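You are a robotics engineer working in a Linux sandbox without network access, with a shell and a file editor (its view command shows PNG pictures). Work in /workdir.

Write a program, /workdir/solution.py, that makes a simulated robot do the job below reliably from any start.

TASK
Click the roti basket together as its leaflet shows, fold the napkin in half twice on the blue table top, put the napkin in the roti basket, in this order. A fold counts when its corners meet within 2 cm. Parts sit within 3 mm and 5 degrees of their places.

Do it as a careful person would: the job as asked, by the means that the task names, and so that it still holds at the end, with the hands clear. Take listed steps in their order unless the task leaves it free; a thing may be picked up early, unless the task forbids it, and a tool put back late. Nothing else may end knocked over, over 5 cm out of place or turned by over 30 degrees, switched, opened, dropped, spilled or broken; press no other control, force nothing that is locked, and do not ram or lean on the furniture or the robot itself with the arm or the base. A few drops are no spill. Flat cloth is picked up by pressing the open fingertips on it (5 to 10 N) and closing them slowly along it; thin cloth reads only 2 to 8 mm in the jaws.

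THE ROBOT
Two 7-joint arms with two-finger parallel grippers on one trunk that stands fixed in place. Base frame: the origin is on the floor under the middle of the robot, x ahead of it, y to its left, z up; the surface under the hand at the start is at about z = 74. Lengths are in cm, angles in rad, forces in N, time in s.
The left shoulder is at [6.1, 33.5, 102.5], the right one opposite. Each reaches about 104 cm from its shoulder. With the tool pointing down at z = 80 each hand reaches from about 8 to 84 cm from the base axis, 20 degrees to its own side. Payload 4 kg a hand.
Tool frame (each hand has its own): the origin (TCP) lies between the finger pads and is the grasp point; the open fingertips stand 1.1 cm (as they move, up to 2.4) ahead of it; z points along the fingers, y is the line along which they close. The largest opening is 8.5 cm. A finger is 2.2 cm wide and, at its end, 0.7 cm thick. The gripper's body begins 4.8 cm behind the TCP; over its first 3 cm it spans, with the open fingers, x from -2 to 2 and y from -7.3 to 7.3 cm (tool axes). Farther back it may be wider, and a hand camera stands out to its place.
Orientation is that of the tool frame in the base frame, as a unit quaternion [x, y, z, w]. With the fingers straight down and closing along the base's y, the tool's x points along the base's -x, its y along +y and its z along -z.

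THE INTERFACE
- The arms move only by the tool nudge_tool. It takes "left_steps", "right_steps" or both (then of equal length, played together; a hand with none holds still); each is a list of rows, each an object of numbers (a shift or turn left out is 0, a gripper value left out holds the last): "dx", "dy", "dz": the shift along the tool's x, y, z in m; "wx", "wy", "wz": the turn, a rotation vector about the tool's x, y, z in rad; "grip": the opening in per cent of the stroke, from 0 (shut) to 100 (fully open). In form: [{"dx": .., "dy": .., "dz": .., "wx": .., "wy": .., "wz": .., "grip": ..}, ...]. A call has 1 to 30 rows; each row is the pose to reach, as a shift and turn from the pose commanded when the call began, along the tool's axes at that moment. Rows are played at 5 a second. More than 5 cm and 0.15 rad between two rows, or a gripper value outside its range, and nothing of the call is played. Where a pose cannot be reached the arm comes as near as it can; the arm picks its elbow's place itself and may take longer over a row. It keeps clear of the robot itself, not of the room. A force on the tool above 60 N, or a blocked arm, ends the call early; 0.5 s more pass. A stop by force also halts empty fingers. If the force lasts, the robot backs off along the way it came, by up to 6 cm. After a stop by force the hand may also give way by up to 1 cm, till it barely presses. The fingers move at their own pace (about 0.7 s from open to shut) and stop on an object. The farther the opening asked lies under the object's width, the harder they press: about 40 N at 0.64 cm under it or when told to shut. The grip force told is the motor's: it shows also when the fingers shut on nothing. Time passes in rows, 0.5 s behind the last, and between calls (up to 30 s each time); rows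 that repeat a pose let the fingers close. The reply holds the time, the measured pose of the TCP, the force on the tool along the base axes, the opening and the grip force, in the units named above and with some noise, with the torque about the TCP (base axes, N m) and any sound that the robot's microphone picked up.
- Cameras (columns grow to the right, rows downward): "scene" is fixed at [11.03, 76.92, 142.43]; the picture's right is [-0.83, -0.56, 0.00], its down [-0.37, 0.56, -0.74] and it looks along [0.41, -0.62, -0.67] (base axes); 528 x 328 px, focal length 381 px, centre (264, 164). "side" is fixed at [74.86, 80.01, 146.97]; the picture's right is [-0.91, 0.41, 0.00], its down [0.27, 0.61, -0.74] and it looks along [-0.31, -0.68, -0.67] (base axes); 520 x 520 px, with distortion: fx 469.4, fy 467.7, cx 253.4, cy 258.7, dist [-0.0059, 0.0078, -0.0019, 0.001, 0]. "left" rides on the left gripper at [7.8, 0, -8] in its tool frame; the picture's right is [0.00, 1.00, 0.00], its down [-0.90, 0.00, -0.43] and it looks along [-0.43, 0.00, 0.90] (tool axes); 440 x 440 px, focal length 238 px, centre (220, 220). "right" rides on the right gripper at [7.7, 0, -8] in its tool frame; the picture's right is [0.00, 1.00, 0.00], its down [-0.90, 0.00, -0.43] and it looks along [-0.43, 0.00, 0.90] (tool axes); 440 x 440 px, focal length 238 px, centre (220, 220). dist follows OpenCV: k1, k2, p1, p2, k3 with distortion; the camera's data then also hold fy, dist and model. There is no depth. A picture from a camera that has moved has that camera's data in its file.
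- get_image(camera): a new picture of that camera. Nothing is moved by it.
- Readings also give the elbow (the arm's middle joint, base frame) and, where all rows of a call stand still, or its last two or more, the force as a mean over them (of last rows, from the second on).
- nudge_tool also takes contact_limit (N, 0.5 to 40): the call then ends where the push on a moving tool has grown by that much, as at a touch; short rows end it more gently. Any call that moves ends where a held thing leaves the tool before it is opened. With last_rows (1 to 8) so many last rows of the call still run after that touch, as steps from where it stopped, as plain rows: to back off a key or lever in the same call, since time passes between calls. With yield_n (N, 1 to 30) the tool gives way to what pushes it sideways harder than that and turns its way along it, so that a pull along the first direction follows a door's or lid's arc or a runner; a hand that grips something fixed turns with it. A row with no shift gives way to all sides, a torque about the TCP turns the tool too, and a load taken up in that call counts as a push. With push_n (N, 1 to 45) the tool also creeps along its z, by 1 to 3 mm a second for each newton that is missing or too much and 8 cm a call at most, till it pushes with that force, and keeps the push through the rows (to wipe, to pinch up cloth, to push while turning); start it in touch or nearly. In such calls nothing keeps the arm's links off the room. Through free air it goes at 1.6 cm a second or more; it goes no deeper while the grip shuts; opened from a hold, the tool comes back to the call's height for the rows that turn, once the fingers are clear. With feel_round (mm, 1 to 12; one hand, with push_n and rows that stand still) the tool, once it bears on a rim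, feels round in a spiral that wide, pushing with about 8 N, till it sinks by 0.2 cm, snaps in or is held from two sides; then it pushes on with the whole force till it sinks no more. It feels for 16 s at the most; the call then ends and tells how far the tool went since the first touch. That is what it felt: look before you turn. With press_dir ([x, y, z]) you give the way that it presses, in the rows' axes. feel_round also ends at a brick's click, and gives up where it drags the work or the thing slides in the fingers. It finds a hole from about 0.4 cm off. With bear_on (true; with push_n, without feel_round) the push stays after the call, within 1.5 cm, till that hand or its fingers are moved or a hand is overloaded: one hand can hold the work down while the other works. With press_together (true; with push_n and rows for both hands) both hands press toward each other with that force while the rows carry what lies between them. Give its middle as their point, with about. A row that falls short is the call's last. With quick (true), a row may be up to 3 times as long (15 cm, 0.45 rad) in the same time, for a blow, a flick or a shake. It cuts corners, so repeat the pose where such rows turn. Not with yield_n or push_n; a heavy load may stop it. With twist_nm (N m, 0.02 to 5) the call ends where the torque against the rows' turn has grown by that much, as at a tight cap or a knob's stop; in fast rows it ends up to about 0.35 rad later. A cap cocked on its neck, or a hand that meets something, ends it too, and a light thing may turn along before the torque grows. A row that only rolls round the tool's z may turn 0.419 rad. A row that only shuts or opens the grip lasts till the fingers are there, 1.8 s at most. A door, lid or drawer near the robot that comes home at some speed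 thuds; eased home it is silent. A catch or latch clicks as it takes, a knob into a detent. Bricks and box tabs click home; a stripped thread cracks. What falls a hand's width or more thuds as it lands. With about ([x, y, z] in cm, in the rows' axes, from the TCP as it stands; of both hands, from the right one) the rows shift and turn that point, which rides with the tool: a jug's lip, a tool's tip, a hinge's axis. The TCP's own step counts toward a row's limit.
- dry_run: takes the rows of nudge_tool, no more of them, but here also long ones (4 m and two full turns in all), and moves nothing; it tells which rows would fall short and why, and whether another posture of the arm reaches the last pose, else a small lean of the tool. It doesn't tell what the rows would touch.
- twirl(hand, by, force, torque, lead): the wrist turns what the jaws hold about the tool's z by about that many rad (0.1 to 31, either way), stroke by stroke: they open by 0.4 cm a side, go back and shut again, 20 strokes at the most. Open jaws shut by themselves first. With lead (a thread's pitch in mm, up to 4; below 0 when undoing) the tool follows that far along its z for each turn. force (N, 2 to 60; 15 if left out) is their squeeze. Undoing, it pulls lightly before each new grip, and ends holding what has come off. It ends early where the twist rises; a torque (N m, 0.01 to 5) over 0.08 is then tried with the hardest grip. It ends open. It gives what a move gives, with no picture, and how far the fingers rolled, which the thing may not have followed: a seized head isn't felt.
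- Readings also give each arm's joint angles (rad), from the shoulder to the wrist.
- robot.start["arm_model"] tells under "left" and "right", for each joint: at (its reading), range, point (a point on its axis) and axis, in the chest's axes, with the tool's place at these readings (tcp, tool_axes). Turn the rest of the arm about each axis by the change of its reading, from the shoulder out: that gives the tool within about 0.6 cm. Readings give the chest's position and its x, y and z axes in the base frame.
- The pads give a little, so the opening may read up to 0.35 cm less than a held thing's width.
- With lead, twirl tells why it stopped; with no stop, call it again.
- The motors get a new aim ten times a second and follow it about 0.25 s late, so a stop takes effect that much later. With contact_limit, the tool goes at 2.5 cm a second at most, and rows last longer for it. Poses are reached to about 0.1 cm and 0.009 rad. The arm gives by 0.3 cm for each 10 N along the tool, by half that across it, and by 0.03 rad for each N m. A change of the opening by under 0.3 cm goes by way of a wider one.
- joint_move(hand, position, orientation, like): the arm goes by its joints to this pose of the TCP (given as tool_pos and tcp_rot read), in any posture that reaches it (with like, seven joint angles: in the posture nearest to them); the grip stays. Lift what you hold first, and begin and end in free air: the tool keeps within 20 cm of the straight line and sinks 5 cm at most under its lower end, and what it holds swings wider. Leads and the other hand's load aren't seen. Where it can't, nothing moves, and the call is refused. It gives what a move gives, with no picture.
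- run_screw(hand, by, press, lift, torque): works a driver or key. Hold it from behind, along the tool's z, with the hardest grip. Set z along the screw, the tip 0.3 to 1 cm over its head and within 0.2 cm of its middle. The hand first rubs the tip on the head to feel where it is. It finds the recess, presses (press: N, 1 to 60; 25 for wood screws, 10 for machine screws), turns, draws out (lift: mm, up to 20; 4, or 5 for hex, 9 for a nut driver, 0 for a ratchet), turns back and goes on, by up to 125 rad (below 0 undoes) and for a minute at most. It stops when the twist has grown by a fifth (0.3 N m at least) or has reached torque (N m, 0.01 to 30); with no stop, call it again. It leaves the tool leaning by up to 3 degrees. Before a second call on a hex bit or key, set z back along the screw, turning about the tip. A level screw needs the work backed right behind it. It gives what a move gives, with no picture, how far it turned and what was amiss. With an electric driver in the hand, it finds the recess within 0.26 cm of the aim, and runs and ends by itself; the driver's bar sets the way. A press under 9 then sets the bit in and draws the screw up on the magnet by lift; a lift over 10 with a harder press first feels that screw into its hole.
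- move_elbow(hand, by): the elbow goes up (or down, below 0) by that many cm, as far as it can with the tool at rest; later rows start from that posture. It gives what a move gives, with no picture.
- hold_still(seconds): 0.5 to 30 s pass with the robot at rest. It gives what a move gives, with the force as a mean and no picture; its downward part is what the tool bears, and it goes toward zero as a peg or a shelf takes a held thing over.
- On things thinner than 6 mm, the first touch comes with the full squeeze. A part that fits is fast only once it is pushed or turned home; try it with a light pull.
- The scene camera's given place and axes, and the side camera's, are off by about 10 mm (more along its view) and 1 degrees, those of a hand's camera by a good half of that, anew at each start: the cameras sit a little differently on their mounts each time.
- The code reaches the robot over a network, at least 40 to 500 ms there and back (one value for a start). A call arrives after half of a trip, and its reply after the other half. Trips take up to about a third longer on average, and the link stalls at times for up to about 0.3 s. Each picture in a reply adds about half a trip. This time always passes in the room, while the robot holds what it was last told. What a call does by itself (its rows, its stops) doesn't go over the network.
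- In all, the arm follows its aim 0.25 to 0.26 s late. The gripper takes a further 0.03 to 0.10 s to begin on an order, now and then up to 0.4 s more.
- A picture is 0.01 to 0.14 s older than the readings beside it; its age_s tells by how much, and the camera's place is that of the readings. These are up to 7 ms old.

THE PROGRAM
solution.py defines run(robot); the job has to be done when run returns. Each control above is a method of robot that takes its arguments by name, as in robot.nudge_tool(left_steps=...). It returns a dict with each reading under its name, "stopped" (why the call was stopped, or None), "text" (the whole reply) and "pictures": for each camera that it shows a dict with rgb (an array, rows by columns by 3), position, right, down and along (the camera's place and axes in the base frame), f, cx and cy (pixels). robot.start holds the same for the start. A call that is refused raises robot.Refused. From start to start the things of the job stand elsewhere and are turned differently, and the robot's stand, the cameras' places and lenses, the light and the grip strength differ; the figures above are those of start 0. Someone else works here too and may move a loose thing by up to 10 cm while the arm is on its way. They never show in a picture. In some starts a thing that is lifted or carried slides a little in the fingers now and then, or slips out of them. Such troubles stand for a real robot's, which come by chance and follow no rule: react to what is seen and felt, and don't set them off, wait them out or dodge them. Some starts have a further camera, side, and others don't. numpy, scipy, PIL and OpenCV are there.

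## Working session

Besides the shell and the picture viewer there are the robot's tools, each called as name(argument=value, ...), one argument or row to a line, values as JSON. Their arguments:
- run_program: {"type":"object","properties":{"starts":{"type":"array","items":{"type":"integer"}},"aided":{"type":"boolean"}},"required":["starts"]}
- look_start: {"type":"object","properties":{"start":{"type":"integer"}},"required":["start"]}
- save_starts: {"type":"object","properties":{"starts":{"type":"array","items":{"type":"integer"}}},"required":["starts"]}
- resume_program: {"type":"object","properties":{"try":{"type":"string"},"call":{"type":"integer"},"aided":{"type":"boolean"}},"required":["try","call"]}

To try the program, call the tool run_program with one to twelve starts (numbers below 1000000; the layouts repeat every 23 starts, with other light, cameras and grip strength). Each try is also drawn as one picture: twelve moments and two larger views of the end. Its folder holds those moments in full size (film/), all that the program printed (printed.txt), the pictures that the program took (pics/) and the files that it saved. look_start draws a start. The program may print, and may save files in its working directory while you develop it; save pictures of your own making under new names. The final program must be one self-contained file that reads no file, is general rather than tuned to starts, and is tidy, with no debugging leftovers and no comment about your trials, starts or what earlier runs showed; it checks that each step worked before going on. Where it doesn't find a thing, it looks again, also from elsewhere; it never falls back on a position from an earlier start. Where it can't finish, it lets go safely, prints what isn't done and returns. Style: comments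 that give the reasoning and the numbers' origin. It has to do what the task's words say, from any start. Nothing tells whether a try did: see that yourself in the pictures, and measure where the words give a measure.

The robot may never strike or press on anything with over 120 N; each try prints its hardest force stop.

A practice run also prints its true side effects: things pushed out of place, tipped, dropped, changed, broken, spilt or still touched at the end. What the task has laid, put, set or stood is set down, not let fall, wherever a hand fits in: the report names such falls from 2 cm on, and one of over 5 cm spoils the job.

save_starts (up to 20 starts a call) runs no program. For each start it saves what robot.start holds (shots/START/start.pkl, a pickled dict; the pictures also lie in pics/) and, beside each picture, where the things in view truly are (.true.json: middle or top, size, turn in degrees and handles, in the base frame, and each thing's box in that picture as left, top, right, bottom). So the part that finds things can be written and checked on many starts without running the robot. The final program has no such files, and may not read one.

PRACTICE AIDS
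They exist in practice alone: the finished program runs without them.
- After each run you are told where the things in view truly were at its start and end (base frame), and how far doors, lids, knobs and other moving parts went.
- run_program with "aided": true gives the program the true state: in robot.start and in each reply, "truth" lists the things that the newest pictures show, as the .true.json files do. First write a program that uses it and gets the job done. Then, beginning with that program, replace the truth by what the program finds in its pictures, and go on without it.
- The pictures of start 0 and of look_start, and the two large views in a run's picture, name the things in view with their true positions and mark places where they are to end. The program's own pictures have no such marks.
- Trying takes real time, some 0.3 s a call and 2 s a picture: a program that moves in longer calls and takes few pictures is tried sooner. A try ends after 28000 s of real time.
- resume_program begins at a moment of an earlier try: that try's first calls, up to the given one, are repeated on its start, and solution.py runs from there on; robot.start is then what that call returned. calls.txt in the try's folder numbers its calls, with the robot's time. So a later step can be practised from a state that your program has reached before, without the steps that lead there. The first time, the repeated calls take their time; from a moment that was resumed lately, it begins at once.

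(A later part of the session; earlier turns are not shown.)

```bash
cd /workdir && ls
```

```text
a.png
base.py
c1.py
c10.py
c11.py
c12.py
c13.py
c14.py
c15.py
c16.py
c17.py
c2.py
c3.py
c4.py
c5.py
c6.py
c7.py
c8.py
c9.py
caltest.py
cbase.py
cl.py
crop.py
dev.py
last.sh
mm.py
mock.py
mont.py
old
p1_motion.py
pics
pin.py
r8.py
r9.py
runs
shots
solution.py
start0
tab.py
v
```

```bash
cd /workdir && cat p1_motion.py && cat dev.py
```

```text
import cv2
import numpy as np
from scipy.optimize import least_squares
from scipy.spatial.transform import Rotation

HANDS = ("left", "right")
UP = np.array([0.0, 0.0, 1.0])
TABLE = 74.0            # height of the table top, from the task sheet
TIP = 2.42              # nearly shut fingertips ahead of the TCP, by touch
STROKE = 8.53           # opening at grip 100
ROW_SHIFT = 4.5         # a row may shift 5 cm and turn 0.15 rad
ROW_TURN = 0.14
REACH = 72.0            # shoulder to wrist: 73.5 stretched, less a reserve


class Trouble(Exception):
    """A step did not work."""


# ------------------------------------------------------------------ geometry

def unit(v):
    return np.asarray(v, float) / np.linalg.norm(v)


def heading(degrees):
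    a = np.radians(degrees)
    return np.array([np.cos(a), np.sin(a), 0.0])


def azimuth(v):
    return np.degrees(np.arctan2(v[1], v[0]))


def wrap(degrees, period=360.0):
    return (degrees + period / 2) % period - period / 2


def turn(axis, degrees):
    return Rotation.from_rotvec(unit(axis) * np.radians(degrees)).as_matrix()


def at_height(p, z):
    return np.array([p[0], p[1], z])


def down(side, lean=0.0, toward=None):
    """Tool axes with the fingers down and the camera on the azimuth `side`.

    The fingers then swing by `lean` degrees to the azimuth `toward`, which is
    the camera's side if left out."""
    x = heading(side)
    axes = np.column_stack([x, np.cross(-UP, x), -UP])
    way = x if toward is None else heading(toward)
    return turn(np.cross(way, UP), lean) @ axes


class Pose:
    """A place `p` and axes `R`; a @ b is b, given in a's frame."""

    def __init__(self, p, R):
        self.p, self.R = np.array(p, float), np.array(R, float)

    def __matmul__(self, other):
        return Pose(self.point(other.p), self.R @ other.R)

    def point(self, local):
        return self.p + np.asarray(local, float) @ self.R.T

    def local(self, point):
        return (np.asarray(point, float) - self.p) @ self.R

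    def inverse(self):
        return Pose(-self.p @ self.R, self.R.T)

    def shifted(self, by):
        return Pose(self.p + by, self.R)

    def backed(self, cm):
        return self.shifted(-cm * self.R[:, 2])

    @property
    def yaw(self):
        return azimuth(self.R[:, 0])


def flat(x, y, yaw, z=TABLE):
    return Pose([x, y, z], turn(UP, yaw))


def tips_at(point, axes):
    return Pose(point, axes).backed(TIP)


def between(a, b, step=ROW_SHIFT, extra_turns=0, rows=1):
    """Poses on the straight way from a to b. The tool's z swings the short
    way; the roll about it can take whole turns more or less."""
    normal = np.cross(a.R[:, 2], b.R[:, 2])
    sine = np.linalg.norm(normal)
    swing = normal / max(sine, 1e-9) * np.arctan2(sine, a.R[:, 2] @ b.R[:, 2])
    swung = Rotation.from_rotvec(swing).as_matrix() @ a.R
    roll = Rotation.from_matrix(swung.T @ b.R).as_rotvec()[2]
    roll += 2 * np.pi * extra_turns
    count = max(rows, np.linalg.norm(b.p - a.p) / step,
                np.hypot(np.linalg.norm(swing), roll) / ROW_TURN)
    count = int(np.ceil(count))
    return [Pose(a.p + (b.p - a.p) * f,
                 Rotation.from_rotvec(swing * f).as_matrix() @ a.R
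                 @ Rotation.from_rotvec([0, 0, roll * f]).as_matrix())
            for f in np.arange(1, count + 1) / count]


# ---------------------------------------------------------------------- arms

class Arms:
    """Moves the hands to poses in the base frame."""

    def __init__(self, robot):
        self.robot = robot
        self.reply = robot.start
        self.shoulder, self.roll_sign = {}, {}
        for hand in HANDS:
            model = robot.start["arm_model"][hand]
            joint = np.array(model["point"])
            self.shoulder[hand] = joint[1] + robot.start["chest position"]
            self.upper_arm = np.linalg.norm(joint[3] - joint[1])
            self.forearm = np.linalg.norm(joint[5] - joint[3])
            self.hand_length = np.linalg.norm(model["tcp"] - joint[5])
            # The right arm counts its last joint the other way round.
            self.roll_sign[hand] = np.sign(np.dot(model["axis"][6], -UP))

    def pose(self, hand):
        axes = Rotation.from_quat(self.reply[hand + "_tcp_rot"]).as_matrix()
        return Pose(self.reply[hand + "_tool_pos"], axes)

    def opening(self, hand):
        return self.reply[hand + "_opening"]

    def posture(self, hand, pose):
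        """Shoulder-to-wrist distance, wrist bend and wrist roll (degrees) of
        the arm at this pose, with the elbow straight up."""
        wrist = pose.backed(self.hand_length).p
        span = np.linalg.norm(wrist - self.shoulder[hand])
        along = (wrist - self.shoulder[hand]) / span
        a, b = self.upper_arm, self.forearm
        d = np.clip(span, a - b + 0.1, a + b - 0.1)
        foot = (a * a - b * b + d * d) / (2 * d)
        rise = unit(UP - along * along[2]) * np.sqrt(a * a - foot * foot)
        fore = unit((d - foot) * along - rise) @ pose.R
        return span, np.degrees(np.arccos(fore[2])), -azimuth(fore)

    def strain(self, hand, pose):
        """Near 0 for an easy pose, over 1 for one at the arm's limits."""
        span, bend, roll = self.posture(hand, pose)
        # The elbow folds to 24 cm, the wrist bends 117 and rolls 175 degrees;
        # past 150 the arm swings its elbow far out to spare the wrist.
        return max((span - REACH + 6) / 6, (31 - span) / 5, (bend - 102) / 12,
                   (abs(roll) - 110) / 45, 0.0)

    def unwind(self, hand, pose):
        """Goes by the joints to a pose in free air, ending elbow up."""
        span, bend, roll = self.posture(hand, pose)
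        way = azimuth(pose.backed(self.hand_length).p - self.shoulder[hand])
        sign = self.roll_sign[hand]
        like = np.radians([-sign * way, 35, 0, 75, 0, bend, sign * roll])
        self.reply = self.robot.joint_move(
            hand=hand, position=pose.p.tolist(), like=like.tolist(),
            orientation=Rotation.from_matrix(pose.R).as_quat().tolist())

    def route(self, hand, goals, step=ROW_SHIFT):
        """Poses through the goals, rolling the way that the wrist can go."""
        here = self.pose(hand)
        joint = self.reply[hand + "_joint angles"][6] * self.roll_sign[hand]
        roll = np.degrees(joint)
        roll += wrap(self.posture(hand, here)[2] - roll)
        poses = []
        for goal in goals:
            for pose in between(here, goal):
                roll += wrap(self.posture(hand, pose)[2] - roll)
            # A little overwinding is better than a whole turn on a short way.
            turns = -round(roll / 360) if abs(roll) > 190 else 0
            poses += between(here, goal, step, turns)
            here, roll = goal, roll + 360 * turns
        return poses

    def nudge(self, **arguments):
        self.reply = self.robot.nudge_tool(**arguments)
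        return self.reply

    def play(self, paths, grip=None, **options):
        """Runs the hands through lists of poses of equal length. Returns
        whether they got to the end."""
        count = len(next(iter(paths.values())))
        done = 0
        while done < count:
            # 21 rows turn less than half a turn, so no rotation vector flips.
            batch = min(21, count - done)
            starts = {hand: self.pose(hand) for hand in paths}
            lead = max(len(between(starts[h], paths[h][done])) for h in paths)
            if lead > 1:
                batch = 1
            steps = {}
            for hand, start in starts.items():
                poses = between(start, paths[hand][done], rows=lead)
                poses += paths[hand][done + 1:done + batch]
                steps[hand + "_steps"] = [self.row(start, pose, grip)
                                          for pose in poses[:21]]
            self.nudge(**steps, **options)
            if self.reply["stopped"] or "out of reach" in self.reply["text"]:
                return False
            done += batch if lead <= 21 else 0
        return True

    @staticmethod
    def row(start, pose, grip):
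        step = start.inverse() @ pose
        numbers = [*step.p / 100, *Rotation.from_matrix(step.R).as_rotvec()]
        row = dict(zip(("dx", "dy", "dz", "wx", "wy", "wz"), map(float, numbers)))
        if grip is not None:
            row["grip"] = float(min(100, 100 * grip / STROKE))
        return row

    def move(self, hand, *goals, step=ROW_SHIFT, **options):
        return self.play({hand: self.route(hand, goals, step)}, **options)

    def move_both(self, goals, step=ROW_SHIFT, **options):
        """Straight to the goals, all hands in the same time."""
        rows = max(len(between(self.pose(h), g, step)) for h, g in goals.items())
        return self.play({h: between(self.pose(h), g, step, rows=rows)
                          for h, g in goals.items()}, **options)

    def grip(self, hands, opening):
        row = {"grip": float(min(100, 100 * opening / STROKE))}
        self.nudge(**{hand + "_steps": [row] for hand in hands})

# ---- dev helpers
import os,sys,pickle,traceback,time
np.set_printoptions(precision=2,suppress=True,linewidth=200)
def variant():
    sys.stdout=open('log.txt','w',buffering=1)
    return int(os.getcwd().split('start')[-1])//23
def say(a,tag,*hs):
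    r=a.reply
    for h in hs or HANDS:
        print(tag,h[0],r['t'],r[h+'_tool_pos'],'F',r[h+'_wrist_force'],'op',r[h+'_opening'],r[h+'_grasp_force'],'q',np.array(r[h+'_joint angles']),(r['stopped'] or '')[:60],[l[:150] for l in r['text'].split('\n') if 'reach' in l or 'heard' in l])
def shot(a,c,name=None):
    r=a.robot.get_image(camera=c); p=r['pictures'][c]
    if r.get('truth'): a.truth=r['truth']
    if name:
        cv2.imwrite(name+'.png',p['rgb'][...,::-1])
        pickle.dump(dict(cam=c,pic=p,truth=r.get('truth'),last={k:v for k,v in a.reply.items() if k!='pictures'}),open(name+'.pkl','wb'))
    return p
def tru(a,name): return [t for t in a.truth if t['name']==name and 'centre' in t]
def nap(a,name=None,cam='side'):
    shot(a,cam,name); t=tru(a,'napkin')
    if t:
        c=np.array(t[0]['own_corners'])
        print(name,t[0]['own_corners'],t[0]['top_z'],t[0].get('lies_open'),'d',np.array([np.linalg.norm(c[i]-c[j]) for i,j in((0,3),(1,2),(0,1),(2,3),(0,2),(1,3))])); return c
def run(robot):
    k=variant()
    try: main(robot,k)
    except Exception: traceback.print_exc(file=sys.stdout)
```

```bash
cd /workdir && cat cbase.py c17.py caltest.py mont.py tab.py
```

```text
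def pinch(a,S,W,F=7,n=None,above=0.7):
    n=n or int(round(W/0.37))
    g=W/STROKE*100
    T={h:p.shifted(above*UP) for h,p in S.items()}
    if W>5:
        tip=np.interp(g,[20,35,60,100],[2.42,2.35,2.06,1.08]); T={h:p.backed(tip-2.3) for h,p in T.items()}
    ok=a.move_both(T,step=2,grip=W); a.move_both(T)
    if not ok: say(a,'short False',*S)
    a.nudge(**{h+'_steps':[{}]*7 for h in S},push_n=F)
    rows=[{}]*2+[{'grip':min(100,x)} for x in np.linspace(g,0,n)]+[{'grip':0}]
    a.nudge(**{h+'_steps':rows for h in S},push_n=F); say(a,'pinched',*S)
def lay(a,S,d,end,prof,tag='',step=1.1,spin=0,cam='side'):
    """prof: (travel, height, tilt) knots; end: where the middle of the tips ends; spin: turn about the vertical while hanging"""
    if len(S)==2:
        h0,h1=S; u=unit(S[h1].p-S[h0].p); S={h0:S[h0].shifted(0.1*u),h1:S[h1].shifted(-0.1*u)}
    mid=np.mean([p.point([0,0,TIP]) for p in S.values()],0); to=at_height(end,mid[2])
    def at(p,s,z,t,f=1,g=1):
        Rz=turn(UP,spin*g)
        return tips_at(mid+f*(to-mid+d*(s-prof[-1][0]))+Rz@(p.point([0,0,TIP])-mid)+z*UP,turn(np.cross(UP,d),t)@Rz@p.R)
    z0=prof[0][1]
    if spin: K=[(0,z0*f,0,0,0) for f in np.linspace(0.1,1,10)]+[(0,z0,0,f,f) for f in (1-np.cos(np.linspace(0,np.pi,21)[1:]))/2]
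    else: K=[(0,z0*min(1,f*1.3),0,f,0) for f in np.linspace(0,1,int(np.linalg.norm(at(S[h0],*prof[0]).p-S[h0].p)/1.5)+2)[1:]]
    ok=a.play({h:[at(p,*k) for k in K] for h,p in S.items()})
    if not ok: print('note upfail',a.reply['text'][-90:].replace('\n',' '))
    if tag: nap(a,'hang'+tag,cam)
    K=[np.array(k0)+f*(np.array(k1)-k0) for k0,k1 in zip(prof,prof[1:]) for f in np.linspace(0,1,int(max(np.hypot(k1[0]-k0[0],k1[1]-k0[1])/step,abs(k1[2]-k0[2])/6))+2)[1:]]
    ok=a.play({h:[at(p,*k) for k in K] for h,p in S.items()})
    if not ok: print('note dnfail',a.reply['text'][-90:].replace('\n',' '))
    if tag: nap(a,'laid'+tag,cam)
def release(a,S,d,far=3,op=2.1,rise=2.5):
    E={h:a.pose(h) for h in S}
    a.play({h:[E[h]]*3 for h in S},grip=op)
    a.play({h:[E[h].shifted(d*far*f+rise*f*UP) for f in np.linspace(0.1,1,6)]+[E[h].shifted(d*far+(rise+6*f)*UP) for f in np.linspace(0.3,1,3)] for h in S})
def fold1(a,W=4.4):
    a.unwind('left',Pose([48,24,92],down(60))); a.unwind('right',Pose([48,-12,92],down(-60)))
    A,B,C,D=nap(a)
    ml,mr=(A+D)/2,(B+C)/2; u=unit(at_height(ml-mr,0)); yaw=azimuth(u)
    S={'left':tips_at(ml-3*u,down(yaw)),'right':tips_at(mr+3*u,down(yaw+180))}
    a.move_both({h:S[h].shifted(5*UP) for h in S},grip=W)
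    pinch(a,S,W,n=12)
    lay(a,S,heading(180),[41,8],[(0,17,0),(21,0.6,0)]); release(a,S,heading(180))
    return nap(a,'f1')
def sweep(a,E,out,b,o=0.6,F=8,L=7):
    """E: edge points per hand (left is the far one); out: outward direction"""
    yaw=azimuth(np.cross([0,np.sign(out[1]),0]*np.abs(out[1])+[out[0]*np.sign(out[1]),0,0] if 0 else out*np.sign(out[1]),UP)); W=b+o
    S={h:tips_at(at_height(E[h],74.2)+out*(o-b)/2,down(yaw+(0 if h=='left' else 180),-L)) for h in E}
    a.move_both({h:S[h].shifted(5*UP) for h in S},grip=W)
    T={h:S[h].shifted(0.8*UP) for h in S}; a.move_both(T,step=2); a.move_both(T)
    a.nudge(**{h+'_steps':[{}]*7 for h in S},push_n=F)
    ws=list(np.linspace(W,0,int(W/0.34)+1))+[0]*4
    a.nudge(**{h+'_steps':[{'grip':100*w/STROKE,'dy':-(out@S[h].R[:,1])*(W-w2)/200} for w,w2 in zip([W]+ws[:-1],ws)] for h in S},push_n=F)
    say(a,'pinched',*S)
    return {h:tips_at(at_height(E[h],74.0)-out*b,S[h].R) for h in S}
def path(a,S,d,K,step=1.2,**kw):
    """K: knots (travel, height, tilt), the first is where it is"""
    at=lambda p,s,z,t=0:tips_at(p.point([0,0,TIP])+d*s+z*UP,turn(np.cross(UP,d),t)@p.R)
    K=[np.r_[k,0][:3] for k in K]
    K=[k0+f*(k1-k0) for k0,k1 in zip(K,K[1:]) for f in np.linspace(0,1,int(max(np.hypot(*(k1-k0)[:2])/step,abs(k1[2]-k0[2])/6))+2)[1:]]
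    if not a.play({h:[at(p,*k) for k in K] for h,p in S.items()},**kw): print('note fail',a.reply['text'][-90:].replace('\n',' '))
def crease_pinch(a,E,out,b,o,lean,F=7,pin=1):
    W=b+o; u=np.cross(out,UP)
    S={h:tips_at(at_height(E[h],74.3)+out*(o-b)/2,down(azimuth(u)+(0 if h=='left' else 180),-lean[h])) for h in E}
    a.move_both({h:S[h].shifted(7*UP) for h in S},grip=W)
    T={h:S[h].shifted(1.2*UP) for h in S}; a.move_both(T,step=2); a.move_both(T)
    a.nudge(**{h+'_steps':[{}]*8 for h in S},push_n=F)
    ws=list(np.linspace(W,0,int(W/0.34)+1))+[0]*4
    a.nudge(**{h+'_steps':[{'grip':100*w/STROKE,'dy':-pin*(out@S[h].R[:,1])*(W-w2)/200} for w,w2 in zip([W]+ws[:-1],ws)] for h in S},push_n=F)
    say(a,'pinched',*S)
    return {h:tips_at(at_height(E[h],74.0)-out*(b*pin+(1-pin)*(b-o)/2),S[h].R) for h in S}
def start_fold(a,O):
    a.unwind('left',Pose([48,24,92],down(60))); a.unwind('right',Pose([48,-12,92],down(-60)))
    A,B,C,D=nap(a)
    ml,mr=(A+D)/2,(B+C)/2; u=unit(at_height(ml-mr,0)); yaw=azimuth(u); d=np.cross(UP,u)
    S={'left':tips_at(ml-3*u,down(yaw)),'right':tips_at(mr+3*u,down(yaw+180))}
    a.move_both({h:S[h].shifted(5*UP) for h in S},grip=4.4)
    pinch(a,S,4.4,n=12)
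    lay(a,S,d,O,[(0,17,0),(21,0.6,0)]); release(a,['left'],d)
    a.move('left',Pose([42,42,92],down(80))); nap(a,'f1')
    return u,d,S['right'].R,np.linalg.norm(ml-mr)/2-3
def scoop(a,h,e,inw,th,b,o=1.0,F=6,pin=1):
    """e: point on the nose; inw: direction into the cloth"""
    W=(b+o)/np.cos(np.radians(th)); Rr=down(wrap(azimuth(inw)-90,180),th,azimuth(inw)); c=Rr[:,1]*np.sign(Rr[:,1]@inw)
    tip=lambda w:np.interp(w/STROKE*100,[20,35,60,100],[2.42,2.35,2.06,1.08])
    def at(w,adv,z): return Pose(at_height(e,74+z+0.7*np.sin(np.radians(th)))+inw*(adv-o)+c*w/2,Rr).backed(tip(w))
    a.move(h,at(W,0,7),grip=W); a.move(h,at(W,0,1.2),step=2)
    a.nudge(**{h+'_steps':[{}]*8},push_n=F)
    P0=at(W,0,0); ws=list(np.linspace(W,0,int(W/0.34)+1))+[0]*4; rows=[]
    for w,w2 in zip([W]+ws[:-1],ws):
        q=P0.local(at(w2,(W-w2)*np.cos(np.radians(th))*pin,0).p-(tip(W)-tip(w2))*Rr[:,2]*0)
        rows.append({'grip':100*w/STROKE,'dy':q[1]/100,'dz':q[2]/100})
    a.nudge(**{h+'_steps':rows},push_n=F); say(a,'pinched',h)
    return a.pose(h)
def twofold(a,O,end=180,ins=3,flatten=True,dr=0):
    h,g='right','left'; W=4.2
    a.unwind('left',Pose([48,24,92],down(60))); a.unwind('right',Pose([48,-12,92],down(-60)))
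    A,B,C,D=nap(a)
    ml,mr=(A+D)/2,(B+C)/2; u=unit(at_height(ml-mr,0)); yaw=azimuth(u); d=np.cross(UP,u)
    S={'left':tips_at(ml-ins*u,down(yaw)),'right':tips_at(mr+ins*u,down(yaw+180))}
    a.move_both({h:S[h].shifted(5*UP) for h in S},grip=W)
    pinch(a,S,W,n=12); a.nudge(left_steps=[{}]*2,right_steps=[{}]*2)
    lay(a,S,d,O,[(0,17,0),(21,0.6,0)]); release(a,[g],d)
    a.move(g,Pose([42,44,94],down(80))); c1=nap(a,'f1')
    R0=S[h].R; r=np.linalg.norm(ml-mr)/2-ins
    def at(t,z): return tips_at(O+turn(UP,t)@(-u)*(np.sqrt(r*r-max(0,z-1.6)**2)+dr*t/180)+z*UP,turn(UP,t)@R0)
    def go(*K,n=6): a.play({h:[at(*(np.array(k0)+f*(np.array(k1)-k0))) for k0,k1 in zip(K,K[1:]) for f in np.linspace(0,1,2+int(max(abs(k1[0]-k0[0])/n,abs(k1[1]-k0[1])/(n/4))))[1:]]})
    E=(end,1.6); go((0,0.7),(15,4),(45,6),(135,6),(end-15,4),E); c2=nap(a,'a0')
    M=at(*E).point([0,0,TIP]); R=at(*E).R
    T=lambda s,z,t=0,w=0:tips_at(at_height(M,74+z)+d*s+w*u,turn(np.cross(UP,-d),-t)@R)
    a.move(h,T(0,1.6),T(0,1.6),grip=1.5); a.move(h,T(0.5,3),T(1,6),step=0.8)
    if flatten:
        a.move(h,T(-1,5),grip=0); a.move(h,T(-0.5,2.5),T(1.3,1.0),step=0.6); a.nudge(right_steps=[{}]*8,push_n=3)
        P=a.pose(h); a.play({h:[P.shifted(d*f) for f in np.linspace(0.2,1.2,6)]},push_n=2)
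        a.move(h,a.pose(h).shifted(6*UP),step=1.5)
    c4=nap(a,'pr'); print('RES',0,end,ins,dr,*c2.ravel(),*c4.ravel())
    a.move(h,Pose(O-d*2+22*UP,down(0))); shot(a,h,'over')
    return u,d,c4
def main(robot,k):
    a=Arms(robot); h='right'; O=np.array([39,8,74.]); phi=(0,15,30)[k%3]; back=(0,-30)[k//3%2]; H=(6.5,9)[k//6]
    u,d,c4=twofold(a,O,end=179)
    K=np.array(tru(a,'napkin')[0]['corners']); nose=np.sort((K-O)@u)[:2].mean(); print('K',K.tolist(),nose)
    O=O+nose*u+d*((c4[0]-O)@d+12.6)
    e,inw,th,b=(O+1.0*d+0.3*u,unit(u-d),10,4.2)
    P=scoop(a,h,e,inw,th,b); op=a.opening(h)
    c5=nap(a,'pin3'); print('RES',1,0,op,k,*c4.ravel(),*c5.ravel())
    t0=P.point([0,0,TIP]); w0=azimuth(inw)
    G=lambda p,z,way,th=0:tips_at(at_height(p,74+z),down(way-90,th,way))
    Bk=flat(50.5,-26.1,-97); w1=83+phi; q=lambda s:Bk.p+heading(w1)*s; s1=-7.5-phi/30
    mid=(t0+q(17))/2
    a.move(h,G(t0-inw,2.5,w0,th),G(mid,H-2,(w0+2*w1)/3,th/2),G(q(17),H-0.5,w1),G(q(12),H,w1),step=1.2); c6=nap(a,'lift3'); print('RES',2,phi,H,k,*c5.ravel(),*c6.ravel())
    end=G(q(s1),2.6,w1,back)
    a.move(h,G(q(3),H,w1,back/2),G(q(s1+3.5),5,w1,back),end,step=1.1); c8=nap(a,'laid3')
    a.move(h,end,end,grip=2.5); a.move(h,end.backed(3),G(q(-2),15,83),step=1); c9=nap(a,'f3'); shot(a,h,'f3r')
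    print('RES',3,phi,back,H,*c4.ravel(),*c9.ravel())
import pickle,glob,sys,numpy as np,cv2
from scipy.spatial.transform import Rotation as Rot
from scipy.optimize import least_squares
NOMR=Rot.from_euler('xyz',[-25.5,0,90],degrees=True).as_matrix(); NOMP=np.array([7.75,0,-8.0])
class V:
    def __init__(s,d,src):
        p=d['pic']; s.rgb=p['rgb']; s.f=p['f']; s.c=np.array([p['cx'],p['cy']])-0.5
        s.P,s.R=d['pose'][d['cam']]
        if src=='cam':
            s.p0=np.array(p['position']); s.C0=Rot.from_matrix(np.c_[p['right'],p['down'],p['along']]).as_matrix()
        else:
            s.p0=s.P+s.R@NOMP; s.C0=s.R@NOMR
        s.set(np.zeros(6))
    def set(s,x):
        s.p=s.p0+s.C0@x[:3]; s.C=s.C0@Rot.from_rotvec(x[3:6]).as_matrix()
    def proj(s,X):
        q=(X-s.p)@s.C; return q[...,:2]/q[...,2:]*s.f+s.c
    def back(s,uv,z):
        d=np.concatenate([(uv-s.c)/s.f,np.ones(uv.shape[:-1]+(1,))],-1)@s.C.T
        return s.p+d*((z-s.p[2])/d[...,2])[...,None]
def ortho(v,o,n,res,z):
    g=np.arange(n)*res
    X=np.stack(np.broadcast_arrays(o[0]+g[:,None],o[1]+g[None,:],z),-1)
    uv=v.proj(X).astype(np.float32)
    return cv2.remap(v.rgb,uv[...,0],uv[...,1],cv2.INTER_LINEAR)
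def matches(vs,o,z,rad,res=0.1,n=340,h=14):
    F=[];M=[]
    for v in vs:
        im=ortho(v,o,n,res,z).astype(np.float32)
        ok=(im.max(-1)>60).astype(np.uint8)
        g=np.log(im[...,2]+10); g=cv2.GaussianBlur(g,(0,0),1.0)-cv2.GaussianBlur(g,(0,0),6)
        F.append(g); M.append(cv2.erode(ok,np.ones((2*h+17,)*2,np.uint8),borderValue=0))
    out=[]
    for i in range(len(vs)):
        for j in range(i+1,len(vs)):
            if rad>5 and j>i+2: continue
            for a in range(h+rad+1,n-h-rad-1,20):
                for b in range(h+rad+1,n-h-rad-1,20):
                    if not(M[i][a,b] and M[j][a,b]): continue
                    t=F[i][a-h:a+h+1,b-h:b+h+1]
                    if t.std()<0.03: continue
                    r=cv2.matchTemplate(F[j][a-h-rad:a+h+rad+1,b-h-rad:b+h+rad+1],t,cv2.TM_CCOEFF_NORMED)
                    u,w=np.unravel_index(r.argmax(),r.shape)
                    if r[u,w]<0.8 or min(u,w)==0 or max(u,w)==2*rad: continue
                    du=0.5*(r[u-1,w]-r[u+1,w])/(r[u-1,w]-2*r[u,w]+r[u+1,w]); dw=0.5*(r[u,w-1]-r[u,w+1])/(r[u,w-1]-2*r[u,w]+r[u,w+1])
                    A=np.array([o[0]+a*res,o[1]+b*res,z]); Bq=A+[(u-rad+du)*res,(w-rad+dw)*res,0]
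                    out.append((i,j,*vs[i].proj(A),*vs[j].proj(Bq)))
    return np.array(out)
def solve(vs,m,x,fixz=None):
    I=m[:,0].astype(int);J=m[:,1].astype(int)
    def res(x):
        A=np.zeros((len(m),3));Bq=A.copy()
        z=x[6] if fixz is None else fixz
        for k,v in enumerate(vs):
            v.set(x); A[I==k]=v.back(m[I==k,2:4],z); Bq[J==k]=v.back(m[J==k,4:6],z)
        return (A-Bq)[:,:2].ravel()
    r=least_squares(res,x,loss='soft_l1',f_scale=0.03,x_scale=[1,1,1,.03,.03,.03,1]); e=res(r.x).reshape(-1,2)
    return r.x,e
if __name__=='__main__':
  for h in('left','right'):
    for src in('cam','tool'):
        vs=[V(pickle.load(open(f,'rb')),src) for f in sorted(glob.glob(f'{sys.argv[1]}/cal_{h}*.pkl'))]
        x=np.r_[np.zeros(6),74.15]; o=np.array([57.6-17,-2.8-17])
        for rad in(14,5,3):
            m=matches(vs,o,x[6],rad); x,e=solve(vs,m,x)
        print(h,src,len(m),np.round(x[:3],3),np.round(np.degrees(x[3:6]),2),round(x[6],3),'med err',np.median(np.linalg.norm(e,axis=1)).round(4))
        print('   in tool', np.round([v.R.T@(v.p-v.P) for v in vs],2).mean(0))
import sys, cv2, numpy as np
def montage(files, out, cols, scale=1.0):
    ims=[cv2.imread(f) if isinstance(f,str) else f for f in files]
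    ims=[i for i in ims if i is not None]
    if scale!=1: ims=[cv2.resize(i,None,fx=scale,fy=scale,interpolation=cv2.INTER_CUBIC) for i in ims]
    h=max(i.shape[0] for i in ims); w=max(i.shape[1] for i in ims)
    rows=(len(ims)+cols-1)//cols
    M=np.zeros((rows*h,cols*w,3),np.uint8)
    for k,i in enumerate(ims):
        M[k//cols*h:k//cols*h+i.shape[0],k%cols*w:k%cols*w+i.shape[1]]=i
    cv2.imwrite(out,M)
if __name__=='__main__':
    montage(sys.argv[4:],sys.argv[1],int(sys.argv[2]),float(sys.argv[3]))
import json,pickle,glob
for s in range(23):
    d=pickle.load(open(f'shots/{s}/start.pkl','rb'))
    T={}
    for f in glob.glob(f'shots/{s}/pics/*.true.json'):
        for t in json.load(open(f))['things']:
            T[(t['name'],tuple(t.get('centre',t.get('top'))))]=t
    print('==',s,list(d['pictures']),d['left_tool_pos'],d['right_tool_pos'], d['chest position'])
    o=[]
    for k in sorted(T):
        t=T[k]
        if t['name']=='napkin': o.append(f"nap {t['corners']}")
        elif t['name']=='roti basket' and 'top' in t: continue
        else: o.append(f"{t['name'].split()[-1]} {k[1][0]},{k[1][1]} y{t['yaw']:.0f}"+(f" z{k[1][2]} sz{t['size']}" if s<3 or t['name'].startswith('blue') else ''))
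    print('  ',' | '.join(o))
```

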